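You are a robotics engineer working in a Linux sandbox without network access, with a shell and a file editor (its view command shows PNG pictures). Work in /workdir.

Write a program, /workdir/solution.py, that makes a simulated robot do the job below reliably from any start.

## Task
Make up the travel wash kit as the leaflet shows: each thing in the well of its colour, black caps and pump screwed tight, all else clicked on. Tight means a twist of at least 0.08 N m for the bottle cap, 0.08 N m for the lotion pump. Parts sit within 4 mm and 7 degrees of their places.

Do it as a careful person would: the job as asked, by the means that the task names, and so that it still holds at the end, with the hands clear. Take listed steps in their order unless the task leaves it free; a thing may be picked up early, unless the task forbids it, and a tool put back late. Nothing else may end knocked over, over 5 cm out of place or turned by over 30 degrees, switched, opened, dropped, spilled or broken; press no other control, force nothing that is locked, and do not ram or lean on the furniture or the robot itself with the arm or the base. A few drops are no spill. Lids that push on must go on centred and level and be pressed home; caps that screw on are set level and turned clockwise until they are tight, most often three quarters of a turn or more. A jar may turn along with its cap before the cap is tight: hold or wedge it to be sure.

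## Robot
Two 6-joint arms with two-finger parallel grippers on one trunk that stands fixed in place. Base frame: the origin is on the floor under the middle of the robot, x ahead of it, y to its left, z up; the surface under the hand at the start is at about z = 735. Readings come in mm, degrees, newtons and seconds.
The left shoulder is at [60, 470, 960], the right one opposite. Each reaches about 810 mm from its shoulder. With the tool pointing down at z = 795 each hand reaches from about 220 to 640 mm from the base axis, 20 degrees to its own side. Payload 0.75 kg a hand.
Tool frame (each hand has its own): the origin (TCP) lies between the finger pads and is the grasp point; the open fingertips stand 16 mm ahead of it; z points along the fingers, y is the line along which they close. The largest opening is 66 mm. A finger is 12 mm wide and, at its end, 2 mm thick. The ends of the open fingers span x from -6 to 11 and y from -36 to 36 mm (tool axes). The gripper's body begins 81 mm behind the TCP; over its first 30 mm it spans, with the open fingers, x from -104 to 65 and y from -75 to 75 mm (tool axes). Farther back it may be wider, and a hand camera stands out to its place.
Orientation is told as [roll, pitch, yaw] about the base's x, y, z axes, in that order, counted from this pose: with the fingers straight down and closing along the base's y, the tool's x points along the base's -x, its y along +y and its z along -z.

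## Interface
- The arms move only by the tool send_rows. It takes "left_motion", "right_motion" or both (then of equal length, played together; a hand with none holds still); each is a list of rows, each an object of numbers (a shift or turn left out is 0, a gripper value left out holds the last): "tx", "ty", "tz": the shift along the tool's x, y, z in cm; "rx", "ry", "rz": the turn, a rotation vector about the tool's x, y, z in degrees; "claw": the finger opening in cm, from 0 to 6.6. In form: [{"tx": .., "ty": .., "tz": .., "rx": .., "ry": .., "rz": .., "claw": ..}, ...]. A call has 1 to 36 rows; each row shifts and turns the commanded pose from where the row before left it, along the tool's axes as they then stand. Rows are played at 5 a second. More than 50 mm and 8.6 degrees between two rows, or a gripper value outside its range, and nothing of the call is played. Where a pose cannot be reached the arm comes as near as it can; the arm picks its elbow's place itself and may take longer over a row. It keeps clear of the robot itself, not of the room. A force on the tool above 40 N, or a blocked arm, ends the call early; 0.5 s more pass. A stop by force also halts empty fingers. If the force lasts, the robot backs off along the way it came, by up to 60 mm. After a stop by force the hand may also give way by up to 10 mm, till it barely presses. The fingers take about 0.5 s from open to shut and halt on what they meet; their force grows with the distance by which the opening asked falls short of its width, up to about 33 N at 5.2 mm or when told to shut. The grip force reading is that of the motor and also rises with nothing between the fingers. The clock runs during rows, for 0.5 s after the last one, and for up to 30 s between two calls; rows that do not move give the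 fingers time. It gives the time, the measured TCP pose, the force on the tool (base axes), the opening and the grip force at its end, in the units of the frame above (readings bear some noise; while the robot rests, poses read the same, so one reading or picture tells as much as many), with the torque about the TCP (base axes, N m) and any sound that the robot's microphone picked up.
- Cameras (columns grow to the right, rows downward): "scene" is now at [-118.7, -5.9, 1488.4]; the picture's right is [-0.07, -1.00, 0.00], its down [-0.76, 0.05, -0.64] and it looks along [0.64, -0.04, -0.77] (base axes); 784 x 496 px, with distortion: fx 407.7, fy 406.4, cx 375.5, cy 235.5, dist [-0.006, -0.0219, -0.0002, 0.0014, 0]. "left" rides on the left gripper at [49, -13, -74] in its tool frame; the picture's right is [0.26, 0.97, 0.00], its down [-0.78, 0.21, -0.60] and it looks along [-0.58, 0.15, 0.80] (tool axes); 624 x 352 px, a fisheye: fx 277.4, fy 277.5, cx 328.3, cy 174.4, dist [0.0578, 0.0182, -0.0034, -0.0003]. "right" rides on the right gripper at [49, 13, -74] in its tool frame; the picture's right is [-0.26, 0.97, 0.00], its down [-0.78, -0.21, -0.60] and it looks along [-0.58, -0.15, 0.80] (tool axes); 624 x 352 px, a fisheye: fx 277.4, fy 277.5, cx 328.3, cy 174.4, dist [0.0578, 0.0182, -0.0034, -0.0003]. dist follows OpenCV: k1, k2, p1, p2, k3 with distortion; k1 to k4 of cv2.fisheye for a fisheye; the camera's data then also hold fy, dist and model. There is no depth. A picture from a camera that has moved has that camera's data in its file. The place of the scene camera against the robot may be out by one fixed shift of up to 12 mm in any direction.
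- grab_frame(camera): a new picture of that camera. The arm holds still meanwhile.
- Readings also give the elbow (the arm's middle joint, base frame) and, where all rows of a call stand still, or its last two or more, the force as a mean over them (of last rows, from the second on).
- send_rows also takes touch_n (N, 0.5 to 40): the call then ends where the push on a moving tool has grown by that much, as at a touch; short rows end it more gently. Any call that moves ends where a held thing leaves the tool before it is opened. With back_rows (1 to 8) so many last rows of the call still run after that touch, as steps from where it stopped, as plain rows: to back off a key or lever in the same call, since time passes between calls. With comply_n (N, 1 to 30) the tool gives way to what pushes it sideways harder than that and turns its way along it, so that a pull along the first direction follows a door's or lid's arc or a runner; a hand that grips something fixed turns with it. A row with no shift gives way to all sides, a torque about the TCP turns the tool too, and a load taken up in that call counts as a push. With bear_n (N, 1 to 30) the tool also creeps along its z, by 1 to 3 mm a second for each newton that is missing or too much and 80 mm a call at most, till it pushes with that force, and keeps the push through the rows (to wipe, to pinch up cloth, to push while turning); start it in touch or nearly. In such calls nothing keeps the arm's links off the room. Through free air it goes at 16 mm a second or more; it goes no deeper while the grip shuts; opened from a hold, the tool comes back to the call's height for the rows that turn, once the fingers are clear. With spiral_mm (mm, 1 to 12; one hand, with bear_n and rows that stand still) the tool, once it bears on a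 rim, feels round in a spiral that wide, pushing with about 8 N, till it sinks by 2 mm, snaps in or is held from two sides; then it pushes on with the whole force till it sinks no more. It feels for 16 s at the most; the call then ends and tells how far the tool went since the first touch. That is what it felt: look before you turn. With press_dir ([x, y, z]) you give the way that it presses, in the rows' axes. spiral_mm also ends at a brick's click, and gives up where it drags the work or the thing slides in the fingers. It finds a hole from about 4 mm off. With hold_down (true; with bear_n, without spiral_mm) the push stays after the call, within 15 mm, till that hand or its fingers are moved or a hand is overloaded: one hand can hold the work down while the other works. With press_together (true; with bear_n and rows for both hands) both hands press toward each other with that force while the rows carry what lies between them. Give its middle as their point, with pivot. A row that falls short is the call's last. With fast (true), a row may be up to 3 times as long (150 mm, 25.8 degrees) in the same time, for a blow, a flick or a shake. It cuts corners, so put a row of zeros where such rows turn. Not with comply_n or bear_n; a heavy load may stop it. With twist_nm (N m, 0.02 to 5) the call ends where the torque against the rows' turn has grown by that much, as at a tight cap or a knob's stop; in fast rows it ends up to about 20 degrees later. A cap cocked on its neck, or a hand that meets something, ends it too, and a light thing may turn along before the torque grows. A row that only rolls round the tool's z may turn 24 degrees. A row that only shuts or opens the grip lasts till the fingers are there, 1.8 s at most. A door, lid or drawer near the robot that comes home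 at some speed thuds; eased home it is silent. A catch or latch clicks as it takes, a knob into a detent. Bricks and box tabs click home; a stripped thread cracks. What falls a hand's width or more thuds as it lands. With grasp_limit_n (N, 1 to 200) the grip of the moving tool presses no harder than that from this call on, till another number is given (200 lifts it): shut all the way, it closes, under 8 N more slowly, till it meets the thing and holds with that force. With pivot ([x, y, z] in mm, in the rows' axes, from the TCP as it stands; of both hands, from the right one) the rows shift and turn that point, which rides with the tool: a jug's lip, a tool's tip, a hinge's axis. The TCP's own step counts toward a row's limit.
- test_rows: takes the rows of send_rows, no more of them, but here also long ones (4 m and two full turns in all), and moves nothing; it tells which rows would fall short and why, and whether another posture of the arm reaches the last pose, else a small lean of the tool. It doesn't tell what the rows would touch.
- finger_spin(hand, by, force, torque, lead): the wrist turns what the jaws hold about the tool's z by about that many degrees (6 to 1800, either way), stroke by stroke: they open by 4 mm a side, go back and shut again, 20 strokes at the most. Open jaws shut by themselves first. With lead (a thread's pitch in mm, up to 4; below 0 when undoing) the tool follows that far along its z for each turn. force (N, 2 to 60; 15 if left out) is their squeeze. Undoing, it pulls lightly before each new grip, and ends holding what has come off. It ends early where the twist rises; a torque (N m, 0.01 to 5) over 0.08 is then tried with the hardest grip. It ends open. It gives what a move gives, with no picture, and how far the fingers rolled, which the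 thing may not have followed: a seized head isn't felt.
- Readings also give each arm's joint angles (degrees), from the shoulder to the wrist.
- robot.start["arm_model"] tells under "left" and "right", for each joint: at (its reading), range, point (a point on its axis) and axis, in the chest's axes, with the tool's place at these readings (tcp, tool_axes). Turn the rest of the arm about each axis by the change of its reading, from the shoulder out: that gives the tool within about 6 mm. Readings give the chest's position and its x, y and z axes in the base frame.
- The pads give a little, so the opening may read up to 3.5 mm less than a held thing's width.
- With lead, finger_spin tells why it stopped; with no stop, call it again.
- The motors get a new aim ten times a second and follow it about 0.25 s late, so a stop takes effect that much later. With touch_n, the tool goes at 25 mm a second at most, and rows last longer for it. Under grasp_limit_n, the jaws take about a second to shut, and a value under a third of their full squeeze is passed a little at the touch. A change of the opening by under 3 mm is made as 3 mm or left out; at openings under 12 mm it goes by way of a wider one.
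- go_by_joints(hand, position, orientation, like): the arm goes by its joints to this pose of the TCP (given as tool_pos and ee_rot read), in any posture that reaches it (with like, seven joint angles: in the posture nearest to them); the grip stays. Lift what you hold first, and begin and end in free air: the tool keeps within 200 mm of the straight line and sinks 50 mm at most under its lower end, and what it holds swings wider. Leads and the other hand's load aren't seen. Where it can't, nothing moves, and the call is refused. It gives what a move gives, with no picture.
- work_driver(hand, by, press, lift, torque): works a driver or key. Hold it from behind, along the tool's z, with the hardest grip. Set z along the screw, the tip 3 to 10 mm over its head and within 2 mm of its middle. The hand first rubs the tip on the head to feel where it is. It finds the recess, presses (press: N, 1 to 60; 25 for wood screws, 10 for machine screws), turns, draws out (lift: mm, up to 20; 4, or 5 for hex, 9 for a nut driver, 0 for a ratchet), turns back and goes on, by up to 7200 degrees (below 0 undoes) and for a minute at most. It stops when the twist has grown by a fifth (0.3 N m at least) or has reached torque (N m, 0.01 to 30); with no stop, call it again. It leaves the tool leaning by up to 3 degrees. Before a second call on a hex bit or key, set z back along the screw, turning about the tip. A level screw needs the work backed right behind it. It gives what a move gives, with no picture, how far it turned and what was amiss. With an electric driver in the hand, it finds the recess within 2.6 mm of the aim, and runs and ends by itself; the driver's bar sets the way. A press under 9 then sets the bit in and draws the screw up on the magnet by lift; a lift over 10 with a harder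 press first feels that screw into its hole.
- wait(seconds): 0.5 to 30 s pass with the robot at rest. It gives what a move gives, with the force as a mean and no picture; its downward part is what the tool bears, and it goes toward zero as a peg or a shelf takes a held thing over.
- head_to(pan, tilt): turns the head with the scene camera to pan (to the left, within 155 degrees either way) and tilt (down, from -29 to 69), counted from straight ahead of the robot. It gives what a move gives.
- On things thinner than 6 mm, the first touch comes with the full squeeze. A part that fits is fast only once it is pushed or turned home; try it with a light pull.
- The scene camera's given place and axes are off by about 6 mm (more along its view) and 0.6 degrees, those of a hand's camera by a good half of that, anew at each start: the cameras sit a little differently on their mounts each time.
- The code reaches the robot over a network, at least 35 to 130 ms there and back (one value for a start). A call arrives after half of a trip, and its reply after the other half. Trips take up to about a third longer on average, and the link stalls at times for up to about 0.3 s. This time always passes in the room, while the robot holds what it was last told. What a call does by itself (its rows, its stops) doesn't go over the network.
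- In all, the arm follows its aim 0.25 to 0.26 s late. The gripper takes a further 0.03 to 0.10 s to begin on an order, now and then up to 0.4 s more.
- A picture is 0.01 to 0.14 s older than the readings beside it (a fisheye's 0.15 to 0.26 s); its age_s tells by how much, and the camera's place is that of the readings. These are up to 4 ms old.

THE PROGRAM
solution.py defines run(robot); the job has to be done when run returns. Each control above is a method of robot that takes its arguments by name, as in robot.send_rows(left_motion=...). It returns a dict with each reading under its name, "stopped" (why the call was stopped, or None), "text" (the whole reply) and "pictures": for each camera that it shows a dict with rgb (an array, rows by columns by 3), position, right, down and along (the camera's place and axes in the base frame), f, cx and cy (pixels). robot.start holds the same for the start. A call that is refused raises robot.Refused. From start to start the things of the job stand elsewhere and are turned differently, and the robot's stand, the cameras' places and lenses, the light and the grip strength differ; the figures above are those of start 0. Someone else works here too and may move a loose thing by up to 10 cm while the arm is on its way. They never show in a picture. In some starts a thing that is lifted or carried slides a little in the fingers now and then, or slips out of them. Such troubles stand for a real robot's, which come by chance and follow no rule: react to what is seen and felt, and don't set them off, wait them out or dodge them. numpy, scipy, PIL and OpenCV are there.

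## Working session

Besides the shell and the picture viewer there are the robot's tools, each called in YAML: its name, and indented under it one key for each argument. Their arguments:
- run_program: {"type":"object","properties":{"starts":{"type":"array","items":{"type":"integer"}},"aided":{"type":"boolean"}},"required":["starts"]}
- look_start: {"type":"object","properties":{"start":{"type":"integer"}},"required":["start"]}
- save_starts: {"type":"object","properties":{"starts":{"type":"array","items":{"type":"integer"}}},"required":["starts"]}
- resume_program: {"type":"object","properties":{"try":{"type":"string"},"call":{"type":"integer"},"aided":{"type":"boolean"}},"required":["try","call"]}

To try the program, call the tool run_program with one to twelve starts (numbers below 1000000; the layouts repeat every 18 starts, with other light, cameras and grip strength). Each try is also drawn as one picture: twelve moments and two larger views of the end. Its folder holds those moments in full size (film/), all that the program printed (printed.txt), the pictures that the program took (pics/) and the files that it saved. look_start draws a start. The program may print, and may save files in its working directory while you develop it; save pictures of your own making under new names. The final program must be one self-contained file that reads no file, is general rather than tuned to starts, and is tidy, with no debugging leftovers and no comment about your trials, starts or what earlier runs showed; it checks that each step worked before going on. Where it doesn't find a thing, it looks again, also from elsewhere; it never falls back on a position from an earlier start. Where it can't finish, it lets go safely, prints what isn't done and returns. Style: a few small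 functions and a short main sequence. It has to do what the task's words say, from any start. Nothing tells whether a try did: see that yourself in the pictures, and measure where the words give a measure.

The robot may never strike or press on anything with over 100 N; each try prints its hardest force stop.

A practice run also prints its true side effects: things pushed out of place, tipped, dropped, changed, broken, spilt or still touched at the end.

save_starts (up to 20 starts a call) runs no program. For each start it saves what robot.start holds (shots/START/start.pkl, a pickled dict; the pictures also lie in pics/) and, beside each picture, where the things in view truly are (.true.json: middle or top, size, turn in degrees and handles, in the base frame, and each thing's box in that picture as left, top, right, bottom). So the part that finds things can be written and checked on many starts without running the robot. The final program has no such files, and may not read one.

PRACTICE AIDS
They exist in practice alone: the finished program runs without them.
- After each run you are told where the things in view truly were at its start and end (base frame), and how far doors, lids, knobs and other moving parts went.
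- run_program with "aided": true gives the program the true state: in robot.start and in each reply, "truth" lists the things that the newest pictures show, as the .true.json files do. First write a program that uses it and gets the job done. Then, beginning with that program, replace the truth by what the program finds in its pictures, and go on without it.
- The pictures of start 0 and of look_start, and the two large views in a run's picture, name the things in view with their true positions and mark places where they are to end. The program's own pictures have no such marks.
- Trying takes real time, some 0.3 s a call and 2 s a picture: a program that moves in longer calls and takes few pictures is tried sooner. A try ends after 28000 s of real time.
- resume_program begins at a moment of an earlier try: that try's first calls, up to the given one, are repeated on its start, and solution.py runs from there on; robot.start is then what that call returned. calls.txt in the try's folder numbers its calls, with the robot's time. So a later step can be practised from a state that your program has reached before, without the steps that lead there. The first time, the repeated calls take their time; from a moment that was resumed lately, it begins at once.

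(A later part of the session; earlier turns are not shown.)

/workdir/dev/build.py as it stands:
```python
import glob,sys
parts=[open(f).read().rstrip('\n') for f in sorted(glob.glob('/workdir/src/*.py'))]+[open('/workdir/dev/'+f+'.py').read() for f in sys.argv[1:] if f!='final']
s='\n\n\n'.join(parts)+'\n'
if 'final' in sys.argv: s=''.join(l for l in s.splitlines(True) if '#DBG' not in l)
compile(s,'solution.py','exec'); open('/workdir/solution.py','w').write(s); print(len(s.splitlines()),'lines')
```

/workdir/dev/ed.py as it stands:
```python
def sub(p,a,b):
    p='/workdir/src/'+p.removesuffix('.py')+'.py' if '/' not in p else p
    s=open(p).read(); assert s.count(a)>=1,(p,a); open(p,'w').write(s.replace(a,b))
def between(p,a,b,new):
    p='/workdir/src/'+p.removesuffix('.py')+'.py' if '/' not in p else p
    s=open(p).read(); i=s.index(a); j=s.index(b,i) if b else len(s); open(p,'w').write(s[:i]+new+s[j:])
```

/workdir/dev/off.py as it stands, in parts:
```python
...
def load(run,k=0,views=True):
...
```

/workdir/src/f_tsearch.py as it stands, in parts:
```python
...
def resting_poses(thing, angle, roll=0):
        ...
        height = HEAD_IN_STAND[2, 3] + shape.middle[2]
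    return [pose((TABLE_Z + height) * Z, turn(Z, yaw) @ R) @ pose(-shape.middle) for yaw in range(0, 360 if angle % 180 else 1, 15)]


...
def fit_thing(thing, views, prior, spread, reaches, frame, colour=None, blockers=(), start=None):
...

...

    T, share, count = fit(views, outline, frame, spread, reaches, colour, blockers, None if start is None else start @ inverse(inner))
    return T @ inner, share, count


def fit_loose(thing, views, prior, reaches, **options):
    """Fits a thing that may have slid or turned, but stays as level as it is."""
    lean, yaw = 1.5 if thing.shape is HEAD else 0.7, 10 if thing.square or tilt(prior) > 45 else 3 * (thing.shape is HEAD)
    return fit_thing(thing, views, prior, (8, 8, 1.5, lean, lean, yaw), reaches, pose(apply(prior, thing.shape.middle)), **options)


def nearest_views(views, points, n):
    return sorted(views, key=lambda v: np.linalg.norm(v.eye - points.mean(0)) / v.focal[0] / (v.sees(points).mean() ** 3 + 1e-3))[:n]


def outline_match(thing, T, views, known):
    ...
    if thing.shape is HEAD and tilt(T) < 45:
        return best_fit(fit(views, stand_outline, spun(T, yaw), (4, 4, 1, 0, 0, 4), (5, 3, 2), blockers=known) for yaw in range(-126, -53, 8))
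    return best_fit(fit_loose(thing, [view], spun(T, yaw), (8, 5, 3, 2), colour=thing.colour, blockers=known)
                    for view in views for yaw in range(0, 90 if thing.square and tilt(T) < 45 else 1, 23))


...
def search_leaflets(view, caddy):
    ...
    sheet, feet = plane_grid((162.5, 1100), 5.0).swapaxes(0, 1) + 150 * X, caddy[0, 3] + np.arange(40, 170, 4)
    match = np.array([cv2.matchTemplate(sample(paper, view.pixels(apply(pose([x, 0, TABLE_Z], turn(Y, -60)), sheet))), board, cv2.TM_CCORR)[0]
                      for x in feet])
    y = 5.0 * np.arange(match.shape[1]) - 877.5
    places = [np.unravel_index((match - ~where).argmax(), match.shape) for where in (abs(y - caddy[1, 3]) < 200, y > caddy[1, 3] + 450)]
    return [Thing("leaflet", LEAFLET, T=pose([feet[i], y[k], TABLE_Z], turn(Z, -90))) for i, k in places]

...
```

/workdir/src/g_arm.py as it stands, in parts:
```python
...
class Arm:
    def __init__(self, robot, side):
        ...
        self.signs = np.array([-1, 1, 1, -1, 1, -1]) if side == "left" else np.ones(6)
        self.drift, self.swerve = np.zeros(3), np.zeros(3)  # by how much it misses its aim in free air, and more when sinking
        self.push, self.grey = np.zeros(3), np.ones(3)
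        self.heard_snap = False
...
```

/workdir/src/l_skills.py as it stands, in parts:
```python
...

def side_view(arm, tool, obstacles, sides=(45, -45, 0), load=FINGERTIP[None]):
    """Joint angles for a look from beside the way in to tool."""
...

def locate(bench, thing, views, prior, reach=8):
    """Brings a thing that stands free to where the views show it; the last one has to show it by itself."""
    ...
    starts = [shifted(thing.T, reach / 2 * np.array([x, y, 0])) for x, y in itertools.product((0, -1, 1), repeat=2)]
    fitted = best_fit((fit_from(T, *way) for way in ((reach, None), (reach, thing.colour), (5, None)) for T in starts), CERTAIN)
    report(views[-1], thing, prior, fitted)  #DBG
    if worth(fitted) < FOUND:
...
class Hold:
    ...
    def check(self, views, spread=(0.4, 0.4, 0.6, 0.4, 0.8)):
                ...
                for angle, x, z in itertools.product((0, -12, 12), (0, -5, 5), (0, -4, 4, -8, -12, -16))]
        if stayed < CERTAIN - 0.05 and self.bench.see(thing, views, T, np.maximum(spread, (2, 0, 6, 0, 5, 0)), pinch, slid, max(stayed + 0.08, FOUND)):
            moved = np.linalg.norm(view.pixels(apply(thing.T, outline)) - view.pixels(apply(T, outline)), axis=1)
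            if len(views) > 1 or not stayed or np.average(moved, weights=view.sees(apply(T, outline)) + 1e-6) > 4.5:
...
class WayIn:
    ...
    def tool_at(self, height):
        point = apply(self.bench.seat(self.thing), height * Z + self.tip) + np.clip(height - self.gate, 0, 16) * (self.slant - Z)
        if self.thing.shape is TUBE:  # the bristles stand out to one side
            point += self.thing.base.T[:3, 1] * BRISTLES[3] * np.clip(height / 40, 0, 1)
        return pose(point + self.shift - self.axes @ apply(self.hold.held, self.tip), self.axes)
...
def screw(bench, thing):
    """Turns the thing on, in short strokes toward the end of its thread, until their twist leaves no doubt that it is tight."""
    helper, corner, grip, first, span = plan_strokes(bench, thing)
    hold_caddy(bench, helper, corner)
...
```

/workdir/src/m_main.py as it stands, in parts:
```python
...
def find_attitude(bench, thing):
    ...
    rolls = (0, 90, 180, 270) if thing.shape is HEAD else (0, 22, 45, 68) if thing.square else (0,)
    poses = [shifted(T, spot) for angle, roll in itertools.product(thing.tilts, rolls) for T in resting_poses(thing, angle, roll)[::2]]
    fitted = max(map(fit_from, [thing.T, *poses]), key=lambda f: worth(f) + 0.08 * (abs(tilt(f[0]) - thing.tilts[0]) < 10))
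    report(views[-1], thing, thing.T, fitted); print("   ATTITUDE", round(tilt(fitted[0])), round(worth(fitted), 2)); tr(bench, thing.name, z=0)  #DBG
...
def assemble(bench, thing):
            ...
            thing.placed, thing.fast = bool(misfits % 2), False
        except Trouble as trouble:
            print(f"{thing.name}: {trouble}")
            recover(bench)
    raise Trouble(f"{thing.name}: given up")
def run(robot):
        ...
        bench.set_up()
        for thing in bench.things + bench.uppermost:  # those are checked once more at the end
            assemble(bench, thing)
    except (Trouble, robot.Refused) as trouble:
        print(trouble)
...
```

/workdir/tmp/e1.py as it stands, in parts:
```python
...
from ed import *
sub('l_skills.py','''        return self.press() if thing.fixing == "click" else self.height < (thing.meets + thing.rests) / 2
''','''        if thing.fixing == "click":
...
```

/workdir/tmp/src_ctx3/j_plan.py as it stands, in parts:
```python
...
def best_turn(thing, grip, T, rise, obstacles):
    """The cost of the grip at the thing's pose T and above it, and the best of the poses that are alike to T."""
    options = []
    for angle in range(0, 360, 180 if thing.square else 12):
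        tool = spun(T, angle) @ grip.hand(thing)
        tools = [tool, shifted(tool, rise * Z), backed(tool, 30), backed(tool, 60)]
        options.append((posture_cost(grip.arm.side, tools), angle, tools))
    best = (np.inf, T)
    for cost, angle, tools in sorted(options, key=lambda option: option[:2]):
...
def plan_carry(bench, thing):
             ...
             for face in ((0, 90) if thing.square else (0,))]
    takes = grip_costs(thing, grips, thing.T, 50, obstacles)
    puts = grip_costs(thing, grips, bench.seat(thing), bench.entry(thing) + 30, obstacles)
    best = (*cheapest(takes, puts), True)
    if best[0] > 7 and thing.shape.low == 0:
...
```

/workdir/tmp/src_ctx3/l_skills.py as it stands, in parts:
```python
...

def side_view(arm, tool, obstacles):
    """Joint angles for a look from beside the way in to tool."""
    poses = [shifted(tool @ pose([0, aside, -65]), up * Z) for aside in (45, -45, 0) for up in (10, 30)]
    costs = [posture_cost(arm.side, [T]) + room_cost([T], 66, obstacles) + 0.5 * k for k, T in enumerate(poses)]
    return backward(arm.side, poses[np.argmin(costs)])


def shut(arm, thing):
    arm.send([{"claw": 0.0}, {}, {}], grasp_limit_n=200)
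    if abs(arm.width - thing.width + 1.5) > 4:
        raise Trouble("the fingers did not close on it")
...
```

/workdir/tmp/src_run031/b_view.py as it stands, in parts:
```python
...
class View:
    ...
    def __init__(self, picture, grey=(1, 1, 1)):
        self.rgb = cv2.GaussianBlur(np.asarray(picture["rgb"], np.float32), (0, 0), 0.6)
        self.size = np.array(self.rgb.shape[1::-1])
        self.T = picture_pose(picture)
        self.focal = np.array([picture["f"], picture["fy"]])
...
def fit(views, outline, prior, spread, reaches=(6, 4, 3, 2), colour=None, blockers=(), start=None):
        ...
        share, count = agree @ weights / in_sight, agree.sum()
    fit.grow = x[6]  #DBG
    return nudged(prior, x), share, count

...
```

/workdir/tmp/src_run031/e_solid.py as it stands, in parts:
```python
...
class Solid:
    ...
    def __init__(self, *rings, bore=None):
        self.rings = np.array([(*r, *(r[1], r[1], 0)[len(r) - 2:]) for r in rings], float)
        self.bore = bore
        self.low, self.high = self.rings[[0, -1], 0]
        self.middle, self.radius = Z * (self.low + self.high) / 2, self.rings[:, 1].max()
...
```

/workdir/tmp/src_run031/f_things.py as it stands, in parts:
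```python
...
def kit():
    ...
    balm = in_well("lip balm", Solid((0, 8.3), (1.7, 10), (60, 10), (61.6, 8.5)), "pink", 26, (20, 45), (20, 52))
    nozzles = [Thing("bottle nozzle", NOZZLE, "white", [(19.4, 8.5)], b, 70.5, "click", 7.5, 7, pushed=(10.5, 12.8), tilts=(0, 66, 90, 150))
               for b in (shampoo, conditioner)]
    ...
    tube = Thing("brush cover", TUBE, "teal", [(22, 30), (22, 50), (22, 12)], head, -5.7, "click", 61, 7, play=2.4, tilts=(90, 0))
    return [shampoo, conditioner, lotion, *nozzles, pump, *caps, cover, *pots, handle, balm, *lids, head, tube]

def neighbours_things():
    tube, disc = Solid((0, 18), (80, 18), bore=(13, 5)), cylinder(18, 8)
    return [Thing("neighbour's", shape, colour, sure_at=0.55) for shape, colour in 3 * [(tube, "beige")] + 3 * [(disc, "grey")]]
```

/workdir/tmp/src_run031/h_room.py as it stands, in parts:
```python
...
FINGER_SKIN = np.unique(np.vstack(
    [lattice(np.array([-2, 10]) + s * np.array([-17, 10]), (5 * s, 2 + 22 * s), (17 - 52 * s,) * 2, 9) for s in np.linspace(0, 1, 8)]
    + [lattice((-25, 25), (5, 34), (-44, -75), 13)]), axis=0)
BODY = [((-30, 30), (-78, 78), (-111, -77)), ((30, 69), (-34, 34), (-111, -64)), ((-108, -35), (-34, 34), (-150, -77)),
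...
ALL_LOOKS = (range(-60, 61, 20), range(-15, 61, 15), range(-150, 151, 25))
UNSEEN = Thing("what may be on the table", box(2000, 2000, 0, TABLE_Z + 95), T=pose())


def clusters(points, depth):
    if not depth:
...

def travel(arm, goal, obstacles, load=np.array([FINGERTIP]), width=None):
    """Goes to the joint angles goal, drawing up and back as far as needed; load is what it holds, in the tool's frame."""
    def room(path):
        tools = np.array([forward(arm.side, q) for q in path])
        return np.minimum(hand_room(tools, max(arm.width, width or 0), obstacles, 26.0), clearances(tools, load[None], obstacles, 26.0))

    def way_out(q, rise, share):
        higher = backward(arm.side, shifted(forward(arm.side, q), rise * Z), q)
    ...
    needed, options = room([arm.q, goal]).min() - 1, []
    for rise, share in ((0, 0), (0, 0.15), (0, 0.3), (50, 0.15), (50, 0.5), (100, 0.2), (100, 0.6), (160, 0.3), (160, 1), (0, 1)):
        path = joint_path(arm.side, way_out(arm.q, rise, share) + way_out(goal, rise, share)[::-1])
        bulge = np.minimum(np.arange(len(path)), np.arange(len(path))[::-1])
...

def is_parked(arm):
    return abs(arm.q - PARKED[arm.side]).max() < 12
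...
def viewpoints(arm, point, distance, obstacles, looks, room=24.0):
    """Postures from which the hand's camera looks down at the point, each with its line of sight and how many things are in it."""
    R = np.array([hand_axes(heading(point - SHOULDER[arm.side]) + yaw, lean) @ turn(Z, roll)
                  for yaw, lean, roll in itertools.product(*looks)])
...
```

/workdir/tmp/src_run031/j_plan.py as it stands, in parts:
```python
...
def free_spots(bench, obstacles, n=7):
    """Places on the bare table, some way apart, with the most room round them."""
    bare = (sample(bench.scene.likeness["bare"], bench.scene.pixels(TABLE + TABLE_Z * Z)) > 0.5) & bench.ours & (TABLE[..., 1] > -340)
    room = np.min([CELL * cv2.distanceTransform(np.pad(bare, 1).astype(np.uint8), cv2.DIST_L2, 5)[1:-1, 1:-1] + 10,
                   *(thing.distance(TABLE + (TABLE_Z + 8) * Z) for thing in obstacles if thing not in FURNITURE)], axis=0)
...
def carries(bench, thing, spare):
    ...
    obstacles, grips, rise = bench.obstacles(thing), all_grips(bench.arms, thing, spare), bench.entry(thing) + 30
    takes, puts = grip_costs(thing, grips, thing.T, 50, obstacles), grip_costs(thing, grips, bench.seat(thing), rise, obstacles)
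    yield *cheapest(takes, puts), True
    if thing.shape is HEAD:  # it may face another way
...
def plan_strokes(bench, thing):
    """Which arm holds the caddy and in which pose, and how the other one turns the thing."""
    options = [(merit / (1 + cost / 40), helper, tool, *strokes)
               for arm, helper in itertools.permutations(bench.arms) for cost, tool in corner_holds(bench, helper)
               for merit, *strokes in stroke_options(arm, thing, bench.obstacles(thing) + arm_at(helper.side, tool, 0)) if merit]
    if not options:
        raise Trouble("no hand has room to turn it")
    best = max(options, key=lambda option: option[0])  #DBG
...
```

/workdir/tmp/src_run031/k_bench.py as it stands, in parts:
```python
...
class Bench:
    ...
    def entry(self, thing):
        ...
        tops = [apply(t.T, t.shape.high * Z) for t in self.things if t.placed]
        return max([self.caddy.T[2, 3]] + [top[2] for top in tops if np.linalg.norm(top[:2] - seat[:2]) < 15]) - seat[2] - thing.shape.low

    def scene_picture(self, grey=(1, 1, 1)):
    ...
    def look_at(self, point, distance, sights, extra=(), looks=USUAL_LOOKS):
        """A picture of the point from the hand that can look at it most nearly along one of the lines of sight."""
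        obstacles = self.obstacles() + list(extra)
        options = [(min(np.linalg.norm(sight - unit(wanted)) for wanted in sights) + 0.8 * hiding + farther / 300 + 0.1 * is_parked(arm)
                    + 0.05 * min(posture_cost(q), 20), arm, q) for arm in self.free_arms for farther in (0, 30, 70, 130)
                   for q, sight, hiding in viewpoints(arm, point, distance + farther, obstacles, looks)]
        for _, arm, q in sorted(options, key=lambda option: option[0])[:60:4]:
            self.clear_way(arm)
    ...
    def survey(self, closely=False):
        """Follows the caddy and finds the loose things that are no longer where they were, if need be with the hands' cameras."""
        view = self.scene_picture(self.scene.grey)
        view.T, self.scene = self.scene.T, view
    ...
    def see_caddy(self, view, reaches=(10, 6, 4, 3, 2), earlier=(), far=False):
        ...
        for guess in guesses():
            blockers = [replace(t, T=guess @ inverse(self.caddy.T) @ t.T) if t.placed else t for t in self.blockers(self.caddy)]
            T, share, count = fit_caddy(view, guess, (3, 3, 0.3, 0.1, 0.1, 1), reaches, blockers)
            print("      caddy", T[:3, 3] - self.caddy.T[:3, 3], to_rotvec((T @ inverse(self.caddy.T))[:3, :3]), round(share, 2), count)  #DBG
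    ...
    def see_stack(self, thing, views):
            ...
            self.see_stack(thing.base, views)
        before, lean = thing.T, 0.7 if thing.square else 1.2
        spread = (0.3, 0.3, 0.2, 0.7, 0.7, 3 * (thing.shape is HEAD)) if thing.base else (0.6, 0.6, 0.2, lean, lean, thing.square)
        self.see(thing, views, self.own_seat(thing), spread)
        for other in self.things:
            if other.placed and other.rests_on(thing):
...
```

```bash
cd /workdir && python3 - <<'P'
import sys; sys.path.insert(0,'dev')
from ed import *
sub('e_solid','''        self.bore = bore
''','')
sub('b_view','''        self.size = np.array(self.rgb.shape[1::-1])
''','')
sub('b_view','''    fit.grow = x[6]  #DBG
''','')
between('f_things','    nozzles = [Thing("bottle nozzle"','    return [shampoo, conditioner, lotion','''    nozzles = [Thing("bottle nozzle", NOZZLE, "white", [(19.4, 8.5)], base, 70.5, "click", 7.5, 7,
                     pushed=(10.5, 12.8), tilts=(0, 66, 90, 150)) for base in (shampoo, conditioner)]
    pump = Thing("lotion pump", PUMP, "pale", [(31, 3), (14, 23)], lotion, 66, "screw", 12, 7, tilts=(90, 113, 71))
    caps = [Thing("bottle cap", cylinder(13.9, 24.8), "black", [(28, 10), (28, 15)], base, 66, "screw", 16.5, 7)
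            for base in (shampoo, conditioner)]
    cover = Thing("pump cover", cylinder(15.4, 23.9), "purple", [(31, 10), (31, 15)], pump, 16.3, "click", 4.3, 4.3)
    lids = [Thing("pot lid", cylinder(19.5, 11), "white", [(39, 3)], pot, 25, "click", 6, 1.7) for pot in pots]
    head = Thing("toothbrush head", HEAD, "pale", [(13, 1.5)], handle, 71, "click", 12, 5, pushed=(0, 15), sure_at=0.75)
    tube = Thing("brush cover", TUBE, "teal", [(22, 30), (22, 50), (22, 12)], head, -5.7, "click", 61, 7,
                 play=2.4, tilts=(90, 0))
''')
sub('f_things','''    tube, disc = Solid((0, 18), (80, 18), bore=(13, 5)), cylinder(18, 8)
    return [Thing("neighbour's", shape, colour, sure_at=0.55) for shape, colour in 3 * [(tube, "beige")] + 3 * [(disc, "grey")]]
''','''    """What lies at the next work place, and has to be left alone."""
    tubes, discs = 3 * [(Solid((0, 18), (80, 18), bore=(13, 5)), "beige")], 3 * [(cylinder(18, 8), "grey")]
    return [Thing("neighbour's", shape, colour, sure_at=0.55) for shape, colour in tubes + discs]
''')
sub('f_tsearch','''    return [pose((TABLE_Z + height) * Z, turn(Z, yaw) @ R) @ pose(-shape.middle) for yaw in range(0, 360 if angle % 180 else 1, 15)]
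''','''    yaws = range(0, 360, 15) if angle % 180 else (0,)
    return [pose((TABLE_Z + height) * Z, turn(Z, yaw) @ R) @ pose(-shape.middle) for yaw in yaws]
''')
sub('f_tsearch','''    T, share, count = fit(views, outline, frame, spread, reaches, colour, blockers, None if start is None else start @ inverse(inner))
''','''    start = None if start is None else start @ inverse(inner)
    T, share, count = fit(views, outline, frame, spread, reaches, colour, blockers, start)
''')
sub('f_tsearch','''    lean, yaw = 1.5 if thing.shape is HEAD else 0.7, 10 if thing.square or tilt(prior) > 45 else 3 * (thing.shape is HEAD)
    return fit_thing(thing, views, prior, (8, 8, 1.5, lean, lean, yaw), reaches, pose(apply(prior, thing.shape.middle)), **options)
''','''    lean = 1.5 if thing.shape is HEAD else 0.7
    yaw = 10 if thing.square or tilt(prior) > 45 else 3 * (thing.shape is HEAD)
    frame = pose(apply(prior, thing.shape.middle))
    return fit_thing(thing, views, prior, (8, 8, 1.5, lean, lean, yaw), reaches, frame, **options)
''')
sub('f_tsearch','''    return sorted(views, key=lambda v: np.linalg.norm(v.eye - points.mean(0)) / v.focal[0] / (v.sees(points).mean() ** 3 + 1e-3))[:n]
''','''    def coarseness(view):
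        return np.linalg.norm(view.eye - points.mean(0)) / view.focal[0] / (view.sees(points).mean() ** 3 + 1e-3)

    return sorted(views, key=coarseness)[:n]
''')
sub('f_tsearch','''        return best_fit(fit(views, stand_outline, spun(T, yaw), (4, 4, 1, 0, 0, 4), (5, 3, 2), blockers=known) for yaw in range(-126, -53, 8))
''','''        return best_fit(fit(views, stand_outline, spun(T, yaw), (4, 4, 1, 0, 0, 4), (5, 3, 2), blockers=known)
                        for yaw in range(-126, -53, 8))
''')
sub('f_tsearch','''    match = np.array([cv2.matchTemplate(sample(paper, view.pixels(apply(pose([x, 0, TABLE_Z], turn(Y, -60)), sheet))), board, cv2.TM_CCORR)[0]
                      for x in feet])
    y = 5.0 * np.arange(match.shape[1]) - 877.5
    places = [np.unravel_index((match - ~where).argmax(), match.shape) for where in (abs(y - caddy[1, 3]) < 200, y > caddy[1, 3] + 450)]
''','''    strips = [sample(paper, view.pixels(apply(pose([x, 0, TABLE_Z], turn(Y, -60)), sheet))) for x in feet]
    match = np.array([cv2.matchTemplate(strip, board, cv2.TM_CCORR)[0] for strip in strips])
    y = 5.0 * np.arange(match.shape[1]) - 877.5
    behind, to_the_left = abs(y - caddy[1, 3]) < 200, y > caddy[1, 3] + 450
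    places = [np.unravel_index((match - ~where).argmax(), match.shape) for where in (behind, to_the_left)]
''')
sub('g_arm','''        self.drift, self.swerve = np.zeros(3), np.zeros(3)  # by how much it misses its aim in free air, and more when sinking
''','''        self.drift = np.zeros(3)  # by how much it misses its aim in free air
        self.swerve = np.zeros(3)  # and by how much more when it sinks onto something
''')
sub('h_room','''    [lattice(np.array([-2, 10]) + s * np.array([-17, 10]), (5 * s, 2 + 22 * s), (17 - 52 * s,) * 2, 9) for s in np.linspace(0, 1, 8)]
''','''    [lattice((-2 - 17 * s, 10 + 10 * s), (5 * s, 2 + 22 * s), (17 - 52 * s,) * 2, 9) for s in np.linspace(0, 1, 8)]
''')
sub('h_room','''        return np.minimum(hand_room(tools, max(arm.width, width or 0), obstacles, 26.0), clearances(tools, load[None], obstacles, 26.0))
''','''        return np.minimum(hand_room(tools, max(arm.width, width or 0), obstacles, 26.0),
                          clearances(tools, load[None], obstacles, 26.0))
''')
sub('h_room','''    for rise, share in ((0, 0), (0, 0.15), (0, 0.3), (50, 0.15), (50, 0.5), (100, 0.2), (100, 0.6), (160, 0.3), (160, 1), (0, 1)):
''','''    for rise, share in DETOURS:
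''')
sub('h_room','''UNSEEN = Thing("what may be on the table", box(2000, 2000, 0, TABLE_Z + 95), T=pose())
''','''UNSEEN = Thing("what may be on the table", box(2000, 2000, 0, TABLE_Z + 95), T=pose())
DETOURS = [  # how far up, and which share of the way back to HOME
    (0, 0), (0, 0.15), (0, 0.3), (50, 0.15), (50, 0.5), (100, 0.2), (100, 0.6), (160, 0.3), (160, 1), (0, 1)]
''')
between('h_room','def travel(arm, goal','def is_parked','''def free_path(arm, goal, obstacles, load, width):
    """A path to the joint angles goal that draws up and back as far as needed."""
    def room(path):
        tools = np.array([forward(arm.side, q) for q in path])
        return np.minimum(hand_room(tools, width, obstacles, 26.0), clearances(tools, load[None], obstacles, 26.0))

    def way_out(q, rise, share):
        higher = backward(arm.side, shifted(forward(arm.side, q), rise * Z), q)
        higher = higher if within_reach(higher) else q
        return [q, higher, higher + share * (HOME - higher) * [0, 1, 1, 1, 1, 0]]

    needed, options = room([arm.q, goal]).min() - 1, []
    for rise, share in DETOURS:
        path = joint_path(arm.side, way_out(arm.q, rise, share) + way_out(goal, rise, share)[::-1])
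        bulge = np.minimum(np.arange(len(path)), np.arange(len(path))[::-1])
        options.append(((room(path) - np.minimum(needed + 4 * bulge, 25)).min(), path))
        if options[-1][0] > 0:
            break
    spare, path = max(options, key=lambda option: option[0])
    print("   travel", arm.side, "share", f"{rise}/{share}", "spare", round(spare, 1), "needed", round(needed, 1), "rows", len(path))  #DBG
    if spare < -15:
        raise NoWay("no free way for the hand")
    return path


def travel(arm, goal, obstacles, load=FINGERTIP[None], width=None):
    """Goes to the joint angles goal; load is what the hand holds, as points in the tool's frame."""
    if not within_reach(goal):
        raise Trouble(OUT_OF_REACH)
    arm.drift = np.zeros(3)
    path = free_path(arm, goal, obstacles, load, max(arm.width, width or 0))
    stopped = arm.follow(path, width, rest=0)
    if stopped == OUT_OF_REACH:  # rows can't always take the wrist through its straight posture
        path = path[min(abs(path - arm.q)[:, [0, 1, 2, 4]].max(1).argmin() + 3, len(path) - 1):]
        arm.anchor(path[0])
        stopped = OUT_OF_REACH if abs(path[0] - arm.q).max() > 8 else arm.follow(path, rest=0)
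    if stopped:
        raise NoWay(stopped) if stopped == OUT_OF_REACH else Trouble(stopped)
    arm.anchor()


''')
sub('h_room','''    """Postures from which the hand's camera looks down at the point, each with its line of sight and how many things are in it."""
''','''    """Postures for a look down at the point, each with its line of sight and how many things are in that."""
''')
sub('j_plan','''    bare = (sample(bench.scene.likeness["bare"], bench.scene.pixels(TABLE + TABLE_Z * Z)) > 0.5) & bench.ours & (TABLE[..., 1] > -340)
''','''    bare = sample(bench.scene.likeness["bare"], bench.scene.pixels(TABLE + TABLE_Z * Z)) > 0.5
    bare &= bench.ours & (TABLE[..., 1] > -340)
''')
sub('j_plan','''    takes, puts = grip_costs(thing, grips, thing.T, 50, obstacles), grip_costs(thing, grips, bench.seat(thing), rise, obstacles)
''','''    takes = grip_costs(thing, grips, thing.T, 50, obstacles)
    puts = grip_costs(thing, grips, bench.seat(thing), rise, obstacles)
''')
between('j_plan','''    options = [(merit / (1 + cost / 40), helper, tool, *strokes)''','''    if not options:
        raise Trouble("no hand has room to turn it")''','''    options = []
    for arm, helper in itertools.permutations(bench.arms):
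        for cost, tool in corner_holds(bench, helper):
            ways = stroke_options(arm, thing, bench.obstacles(thing) + arm_at(helper.side, tool, 0))
            options += [(merit / (1 + cost / 40), helper, tool, *strokes) for merit, *strokes in ways if merit]
''')
sub('k_bench','''        return max([self.caddy.T[2, 3]] + [top[2] for top in tops if np.linalg.norm(top[:2] - seat[:2]) < 15]) - seat[2] - thing.shape.low
''','''        highest = max([self.caddy.T[2, 3]] + [top[2] for top in tops if np.linalg.norm(top[:2] - seat[:2]) < 15])
        return highest - seat[2] - thing.shape.low
''')
between('k_bench','''        obstacles = self.obstacles() + list(extra)
''','''        for _, arm, q in sorted(options''','''        obstacles, options = self.obstacles() + list(extra), []
        for arm, farther in itertools.product(self.free_arms, (0, 30, 70, 130)):
            effort = farther / 300 + 0.1 * is_parked(arm)
            for q, sight, hiding in viewpoints(arm, point, distance + farther, obstacles, looks):
                askew = min(np.linalg.norm(sight - unit(wanted)) for wanted in sights)
                options.append((askew + 0.8 * hiding + effort + 0.05 * min(posture_cost(q), 20), arm, q))
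''')
sub('k_bench','''        """Follows the caddy and finds the loose things that are no longer where they were, if need be with the hands' cameras."""
''','''        """Follows the caddy and finds the loose things that have moved, if need be with the hands' cameras."""
''')
sub('k_bench','''            blockers = [replace(t, T=guess @ inverse(self.caddy.T) @ t.T) if t.placed else t for t in self.blockers(self.caddy)]
''','''            step = guess @ inverse(self.caddy.T)
            blockers = [replace(t, T=step @ t.T) if t.placed else t for t in self.blockers(self.caddy)]
''')
sub('k_bench','''        before, lean = thing.T, 0.7 if thing.square else 1.2
        spread = (0.3, 0.3, 0.2, 0.7, 0.7, 3 * (thing.shape is HEAD)) if thing.base else (0.6, 0.6, 0.2, lean, lean, thing.square)
        self.see(thing, views, self.own_seat(thing), spread)
''','''        before, aside = thing.T, 0.3 if thing.base else 0.6
        lean = 0.7 if thing.base or thing.square else 1.2
        spin = 3 if thing.shape is HEAD else thing.square
        self.see(thing, views, self.own_seat(thing), (aside, aside, 0.2, lean, lean, spin))
''')
between('l_skills','def side_view(','def locate(','''def side_view(arm, tool, obstacles):
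    """Joint angles for a look from beside the way in to tool."""
    beside = [shifted(tool @ pose([0, aside, -65]), up * Z) for aside in (45, -45, 0) for up in (10, 30, 50)]
    poses = np.array(beside + [backed(tool, 55)])
    q = backward(arm.side, poses, backward(arm.side, tool))
    room = np.minimum(hand_room(poses, 66, obstacles), clearances(poses, FINGERTIP[None, None], obstacles))
    return q[np.argmin(posture_cost(q) + 12 * np.exp(-room / 8) + 0.4 * np.arange(len(poses)))]


''')
sub('l_skills','''    fitted = best_fit((fit_from(T, *way) for way in ((reach, None), (reach, thing.colour), (5, None)) for T in starts), CERTAIN)
''','''    ways = (reach, None), (reach, thing.colour), (5, None)
    fitted = best_fit((fit_from(T, *way) for way in ways for T in starts), CERTAIN)
''')
sub('l_skills','''        if stayed < CERTAIN - 0.05 and self.bench.see(thing, views, T, np.maximum(spread, (2, 0, 6, 0, 5, 0)), pinch, slid, max(stayed + 0.08, FOUND)):
''','''        looser, better = np.maximum(spread, (2, 0, 6, 0, 5, 0)), max(stayed + 0.08, FOUND)
        if stayed < CERTAIN - 0.05 and self.bench.see(thing, views, T, looser, pinch, slid, better):
''')
sub('l_skills','''        point = apply(self.bench.seat(self.thing), height * Z + self.tip) + np.clip(height - self.gate, 0, 16) * (self.slant - Z)
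''','''        point = apply(self.bench.seat(self.thing), height * Z + self.tip)
        point += np.clip(height - self.gate, 0, 16) * (self.slant - Z)
''')
sub('l_skills','''    """Turns the thing on, in short strokes toward the end of its thread, until their twist leaves no doubt that it is tight."""
''','''    """Turns the thing on, in short strokes toward the end of its thread, until their twist shows it tight."""
''')
sub('m_main','''    poses = [shifted(T, spot) for angle, roll in itertools.product(thing.tilts, rolls) for T in resting_poses(thing, angle, roll)[::2]]
''','''    poses = [shifted(T, spot) for way in itertools.product(thing.tilts, rolls) for T in resting_poses(thing, *way)[::2]]
''')
sub('m_main','''        except Trouble as trouble:
            print(f"{thing.name}: {trouble}")
''','''        except (Trouble, ValueError) as trouble:  # the latter from a fit or a plan that has no solution
            print(f"{thing.name}: {trouble}")
''')
sub('m_main','except (Trouble, robot.Refused) as trouble:','except (Trouble, ValueError, robot.Refused) as trouble:')
sub('m_main','# those are checked once more at the end','# the top of each stack is checked once more at the end')
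P
python3 dev/build.py final && python3 dev/lint.py; awk 'length>120{print FILENAME": "FNR": "$0}' src/*.py | grep -v DBG; grep -n "side_view(\|\.size\b\|\.bore" src/*.py dev/x0.py dev/off.py dev/g7.py
```

```text
2063 lines
unused globals []
attrs only stored set()
longest functions [(33, 'fit'), (27, 'find_edges'), (26, 'screw'), (23, 'kit'), (23, 'assemble'), (22, 'put_in'), (22, 'free_path'), (21, 'lower')]
lines >120: 19 >130: 0
src/d_hand.py: 10:     [(x, y, z) for x, z in ((13.4, -34), (20.4, -38), (24.4, -45), (25, -52), (22, -59), (13.4, -61)) for y in (5.5, 32)]]
src/f_tsearch.py: 32:     levels = [apply(T, thing.shape.middle)[2]] if tilt(T) > 45 else T[2, 3] + thing.shape.high * np.array([0.15, 0.5, 0.8])
src/f_tsearch.py: 100:     return np.vstack([head[head[:, 0, 2] > 0], placed(inverse(HEAD_IN_STAND), STAND.outline(apply(HEAD_IN_STAND, eye)))])
src/g_arm.py: 173:             self.swerve[:2] = np.clip(self.swerve + 0.8 * (miss - np.clip(miss, -0.3, 0.3)), -3 - push / 2, 3 + push / 2)[:2]
src/h_room.py: 5:     return np.array([p for p in itertools.product(*lines) if any(v in (ends[0], ends[-1]) for v, ends in zip(p, lines))])
src/h_room.py: 40:     return np.minimum(clearances(shifted(tools, 6 * Z), tips, obstacles, limit), clearances(tools, rest, obstacles, limit))
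src/i_calib.py: 5:     found = [q for distance in (220, 270) for q, *_ in viewpoints(arm, caddy[:3, 3], distance, obstacles, ALL_LOOKS, 38.0)
src/j_plan.py: 40:     strains = np.maximum([(shoulder - 56) / 4, (58 - elbow) / 14, (26 - abs(bend)) / 8, abs(roll) / 90, abs(spin) / 140], 0)
src/j_plan.py: 45:     """What it costs to come to each of the tool poses along the fingers and to leave it upward; inf where that can't be."""
src/j_plan.py: 76:                    *(thing.distance(TABLE + (TABLE_Z + 8) * Z) for thing in obstacles if thing not in FURNITURE)], axis=0)
src/j_plan.py: 92:             cost, *carry = cheapest(takes, grip_costs(thing, list(takes), spun(bench.seat(thing), yaw), rise, obstacles))
src/j_plan.py: 141:     """The ways in which the arm can turn the thing: merit, grip, the spin at which a stroke begins and how far it goes."""
src/k_bench.py: 143:         """Brings the caddy, with all that is in it and earlier views of it, to where the picture shows it, if it does."""
src/k_bench.py: 173:                                      blockers=self.blockers(thing), start=start) for start in (thing.T, *starts)), CERTAIN)
src/l_skills.py: 91:         slid = [nudged(pinch, (x, 0, z, 0, angle, 0)) @ inverse(self.pinch) @ held for held in (self.held, self.as_taken)
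src/l_skills.py: 169:         tool = hold.tool_for(pose(self.bench.seat(self.thing)[:3, 3], turn(Z, heading((self.bench.caddy.T @ goal)[:3, 0]))))
src/m_main.py: 16:     fitted = max(map(fit_from, [thing.T, *poses]), key=lambda f: worth(f) + 0.08 * (abs(tilt(f[0]) - thing.tilts[0]) < 10))
src/m_main.py: 43:     view = bench.look_at(bottle.middle, 190, [bottle.T[:3, :3] @ turn(Z, yaw) @ [1, 0.3, -1.1] for yaw in range(0, 360, 90)])
src/m_main.py: 74:     """Looks at a thing in the caddy, from other sides too if need be, and returns whether it sits right down in its seat."""
src/l_skills.py:7:def side_view(arm, tool, obstacles):
src/l_skills.py:50:    travel(arm, side_view(arm, prior @ grip.hand, bench.obstacles()), bench.obstacles(), width=grip.opening)
```

```bash
cd /workdir && cat dev/g7.py | head -40; cat > dev/x15.py <<'P'
_follow=WayIn.follow
WayIn.follow=lambda s,across:_follow(s,across or s.bench.entry(s.thing)<=25)
P
python3 dev/build.py x0 x11 && (time timeout 550 python3 dev/g7.py 031_start103 2>&1 | tail -8 | cut -c1-300)
```

```text
# offline kinematic dry run with spotter views
import sys,re,io,contextlib; sys.path.insert(0,'/workdir/dev')
from off import *
import lib, types
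def line(side,q,n=12):
    T,p,_=chain(side,q); pts=[p[1],p[2],p[3],T[:3,3]]
    return np.vstack([np.linspace(a,b,n,endpoint=False) for a,b in zip(pts,pts[1:])])[:31]
G=[999]
def follow(s,path,width=None,rest=1,**o):
    other=[a for a in b.arms if a is not s][0]; L=line(other.side,other.read)
    for q in path: G[0]=min(G[0],np.linalg.norm(line(s.side,q)[:,None]-L,axis=2).min())
    s.read=np.array(path[-1]); s.width=s.width if width is None else width
Arm.follow=follow; Arm.anchor=lambda s,q=None:None; Arm.send=lambda s,r,**o:None
def look(s): T=s.camera(s.read,s.errors); return types.SimpleNamespace(T=T,eye=T[:3,3])
Arm.look=look
Bench.see_caddy=lambda *a,**k:True; Hold.check=lambda *a,**k:None
for run in sys.argv[1:]:
    b=load(run,0,False); out=[]; t0=time.time()
    for a in b.arms: a.errors=a.errors*0; a.read=PARKED[a.side].copy()
    for th in b.things:
        if th.T is None: out.append(th.name+':NONE'); th.T=b.seat(th); th.placed=True; continue
        buf=io.StringIO(); t1=time.time(); info=''
        with contextlib.redirect_stdout(buf):
            try:
                for k in range(3):
                    grip,goal,final=plan_carry(b,th); th.T=goal
                    if final: break
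                if b.entry(th)>25:
                    arm=grip.arm; arm.read=backward(arm.side,goal@grip.hand); arm.width=grip.width
                    hold=Hold(b,th,grip); way=WayIn(hold,inverse(b.caddy.T)@goal,(0,0))
                    for way.gate in way.gates:
                        arm.read=backward(arm.side,way.tool_at(way.gate+9)); G[0]=999
                        way.look_across(); p=apply(b.seat(th),way.gate*Z+way.tip); obs=b.obstacles()
                        S=[unit(p-v.eye) for v in way.views]
                        hid=[','.join(o.name[:6] for o in obs if o.distance(p)>0 and o.distance(p-s*np.arange(24,185,8)[:,None]).min()<0) for s in S]
                        info+=f" {arm.side[0]}{180-tilt(grip.hand):.0f} sep{abs(heading(S[0])-heading(S[1])):.0f} d{np.linalg.norm(p-way.views[0].eye):.0f},{np.linalg.norm(p-way.views[1].eye):.0f}"+(f" GAP{G[0]:.0f}" if G[0]<175 else '')+(f" HID{hid}" if any(hid) else '')
                        b.helper=None
                    arm.read=PARKED[arm.side].copy(); th.T=goal
                th.placed=True
                if th.fixing=='screw': plan_strokes(b,th); info+=' m'+buf.getvalue().split()[-1]
2190 lines
03 23 bottle r24 sep64 d315,255 HID['shampo', ''] | bottle r30 sep96 d215,215 HID['', 'condit'] | bottle r6 sep36 d255,255 | pump r66 sep53 d215,255 r66 sep52 d255,255 m1.23 | cap m0.72 | cap m1.18 | cover r72 sep67 d255,185
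real	0m23.878s
user	0m23.864s
sys	0m0.124s
```

```bash
cd /workdir && python3 dev/build.py x0 x11 x15
```

```text
2195 lines
```

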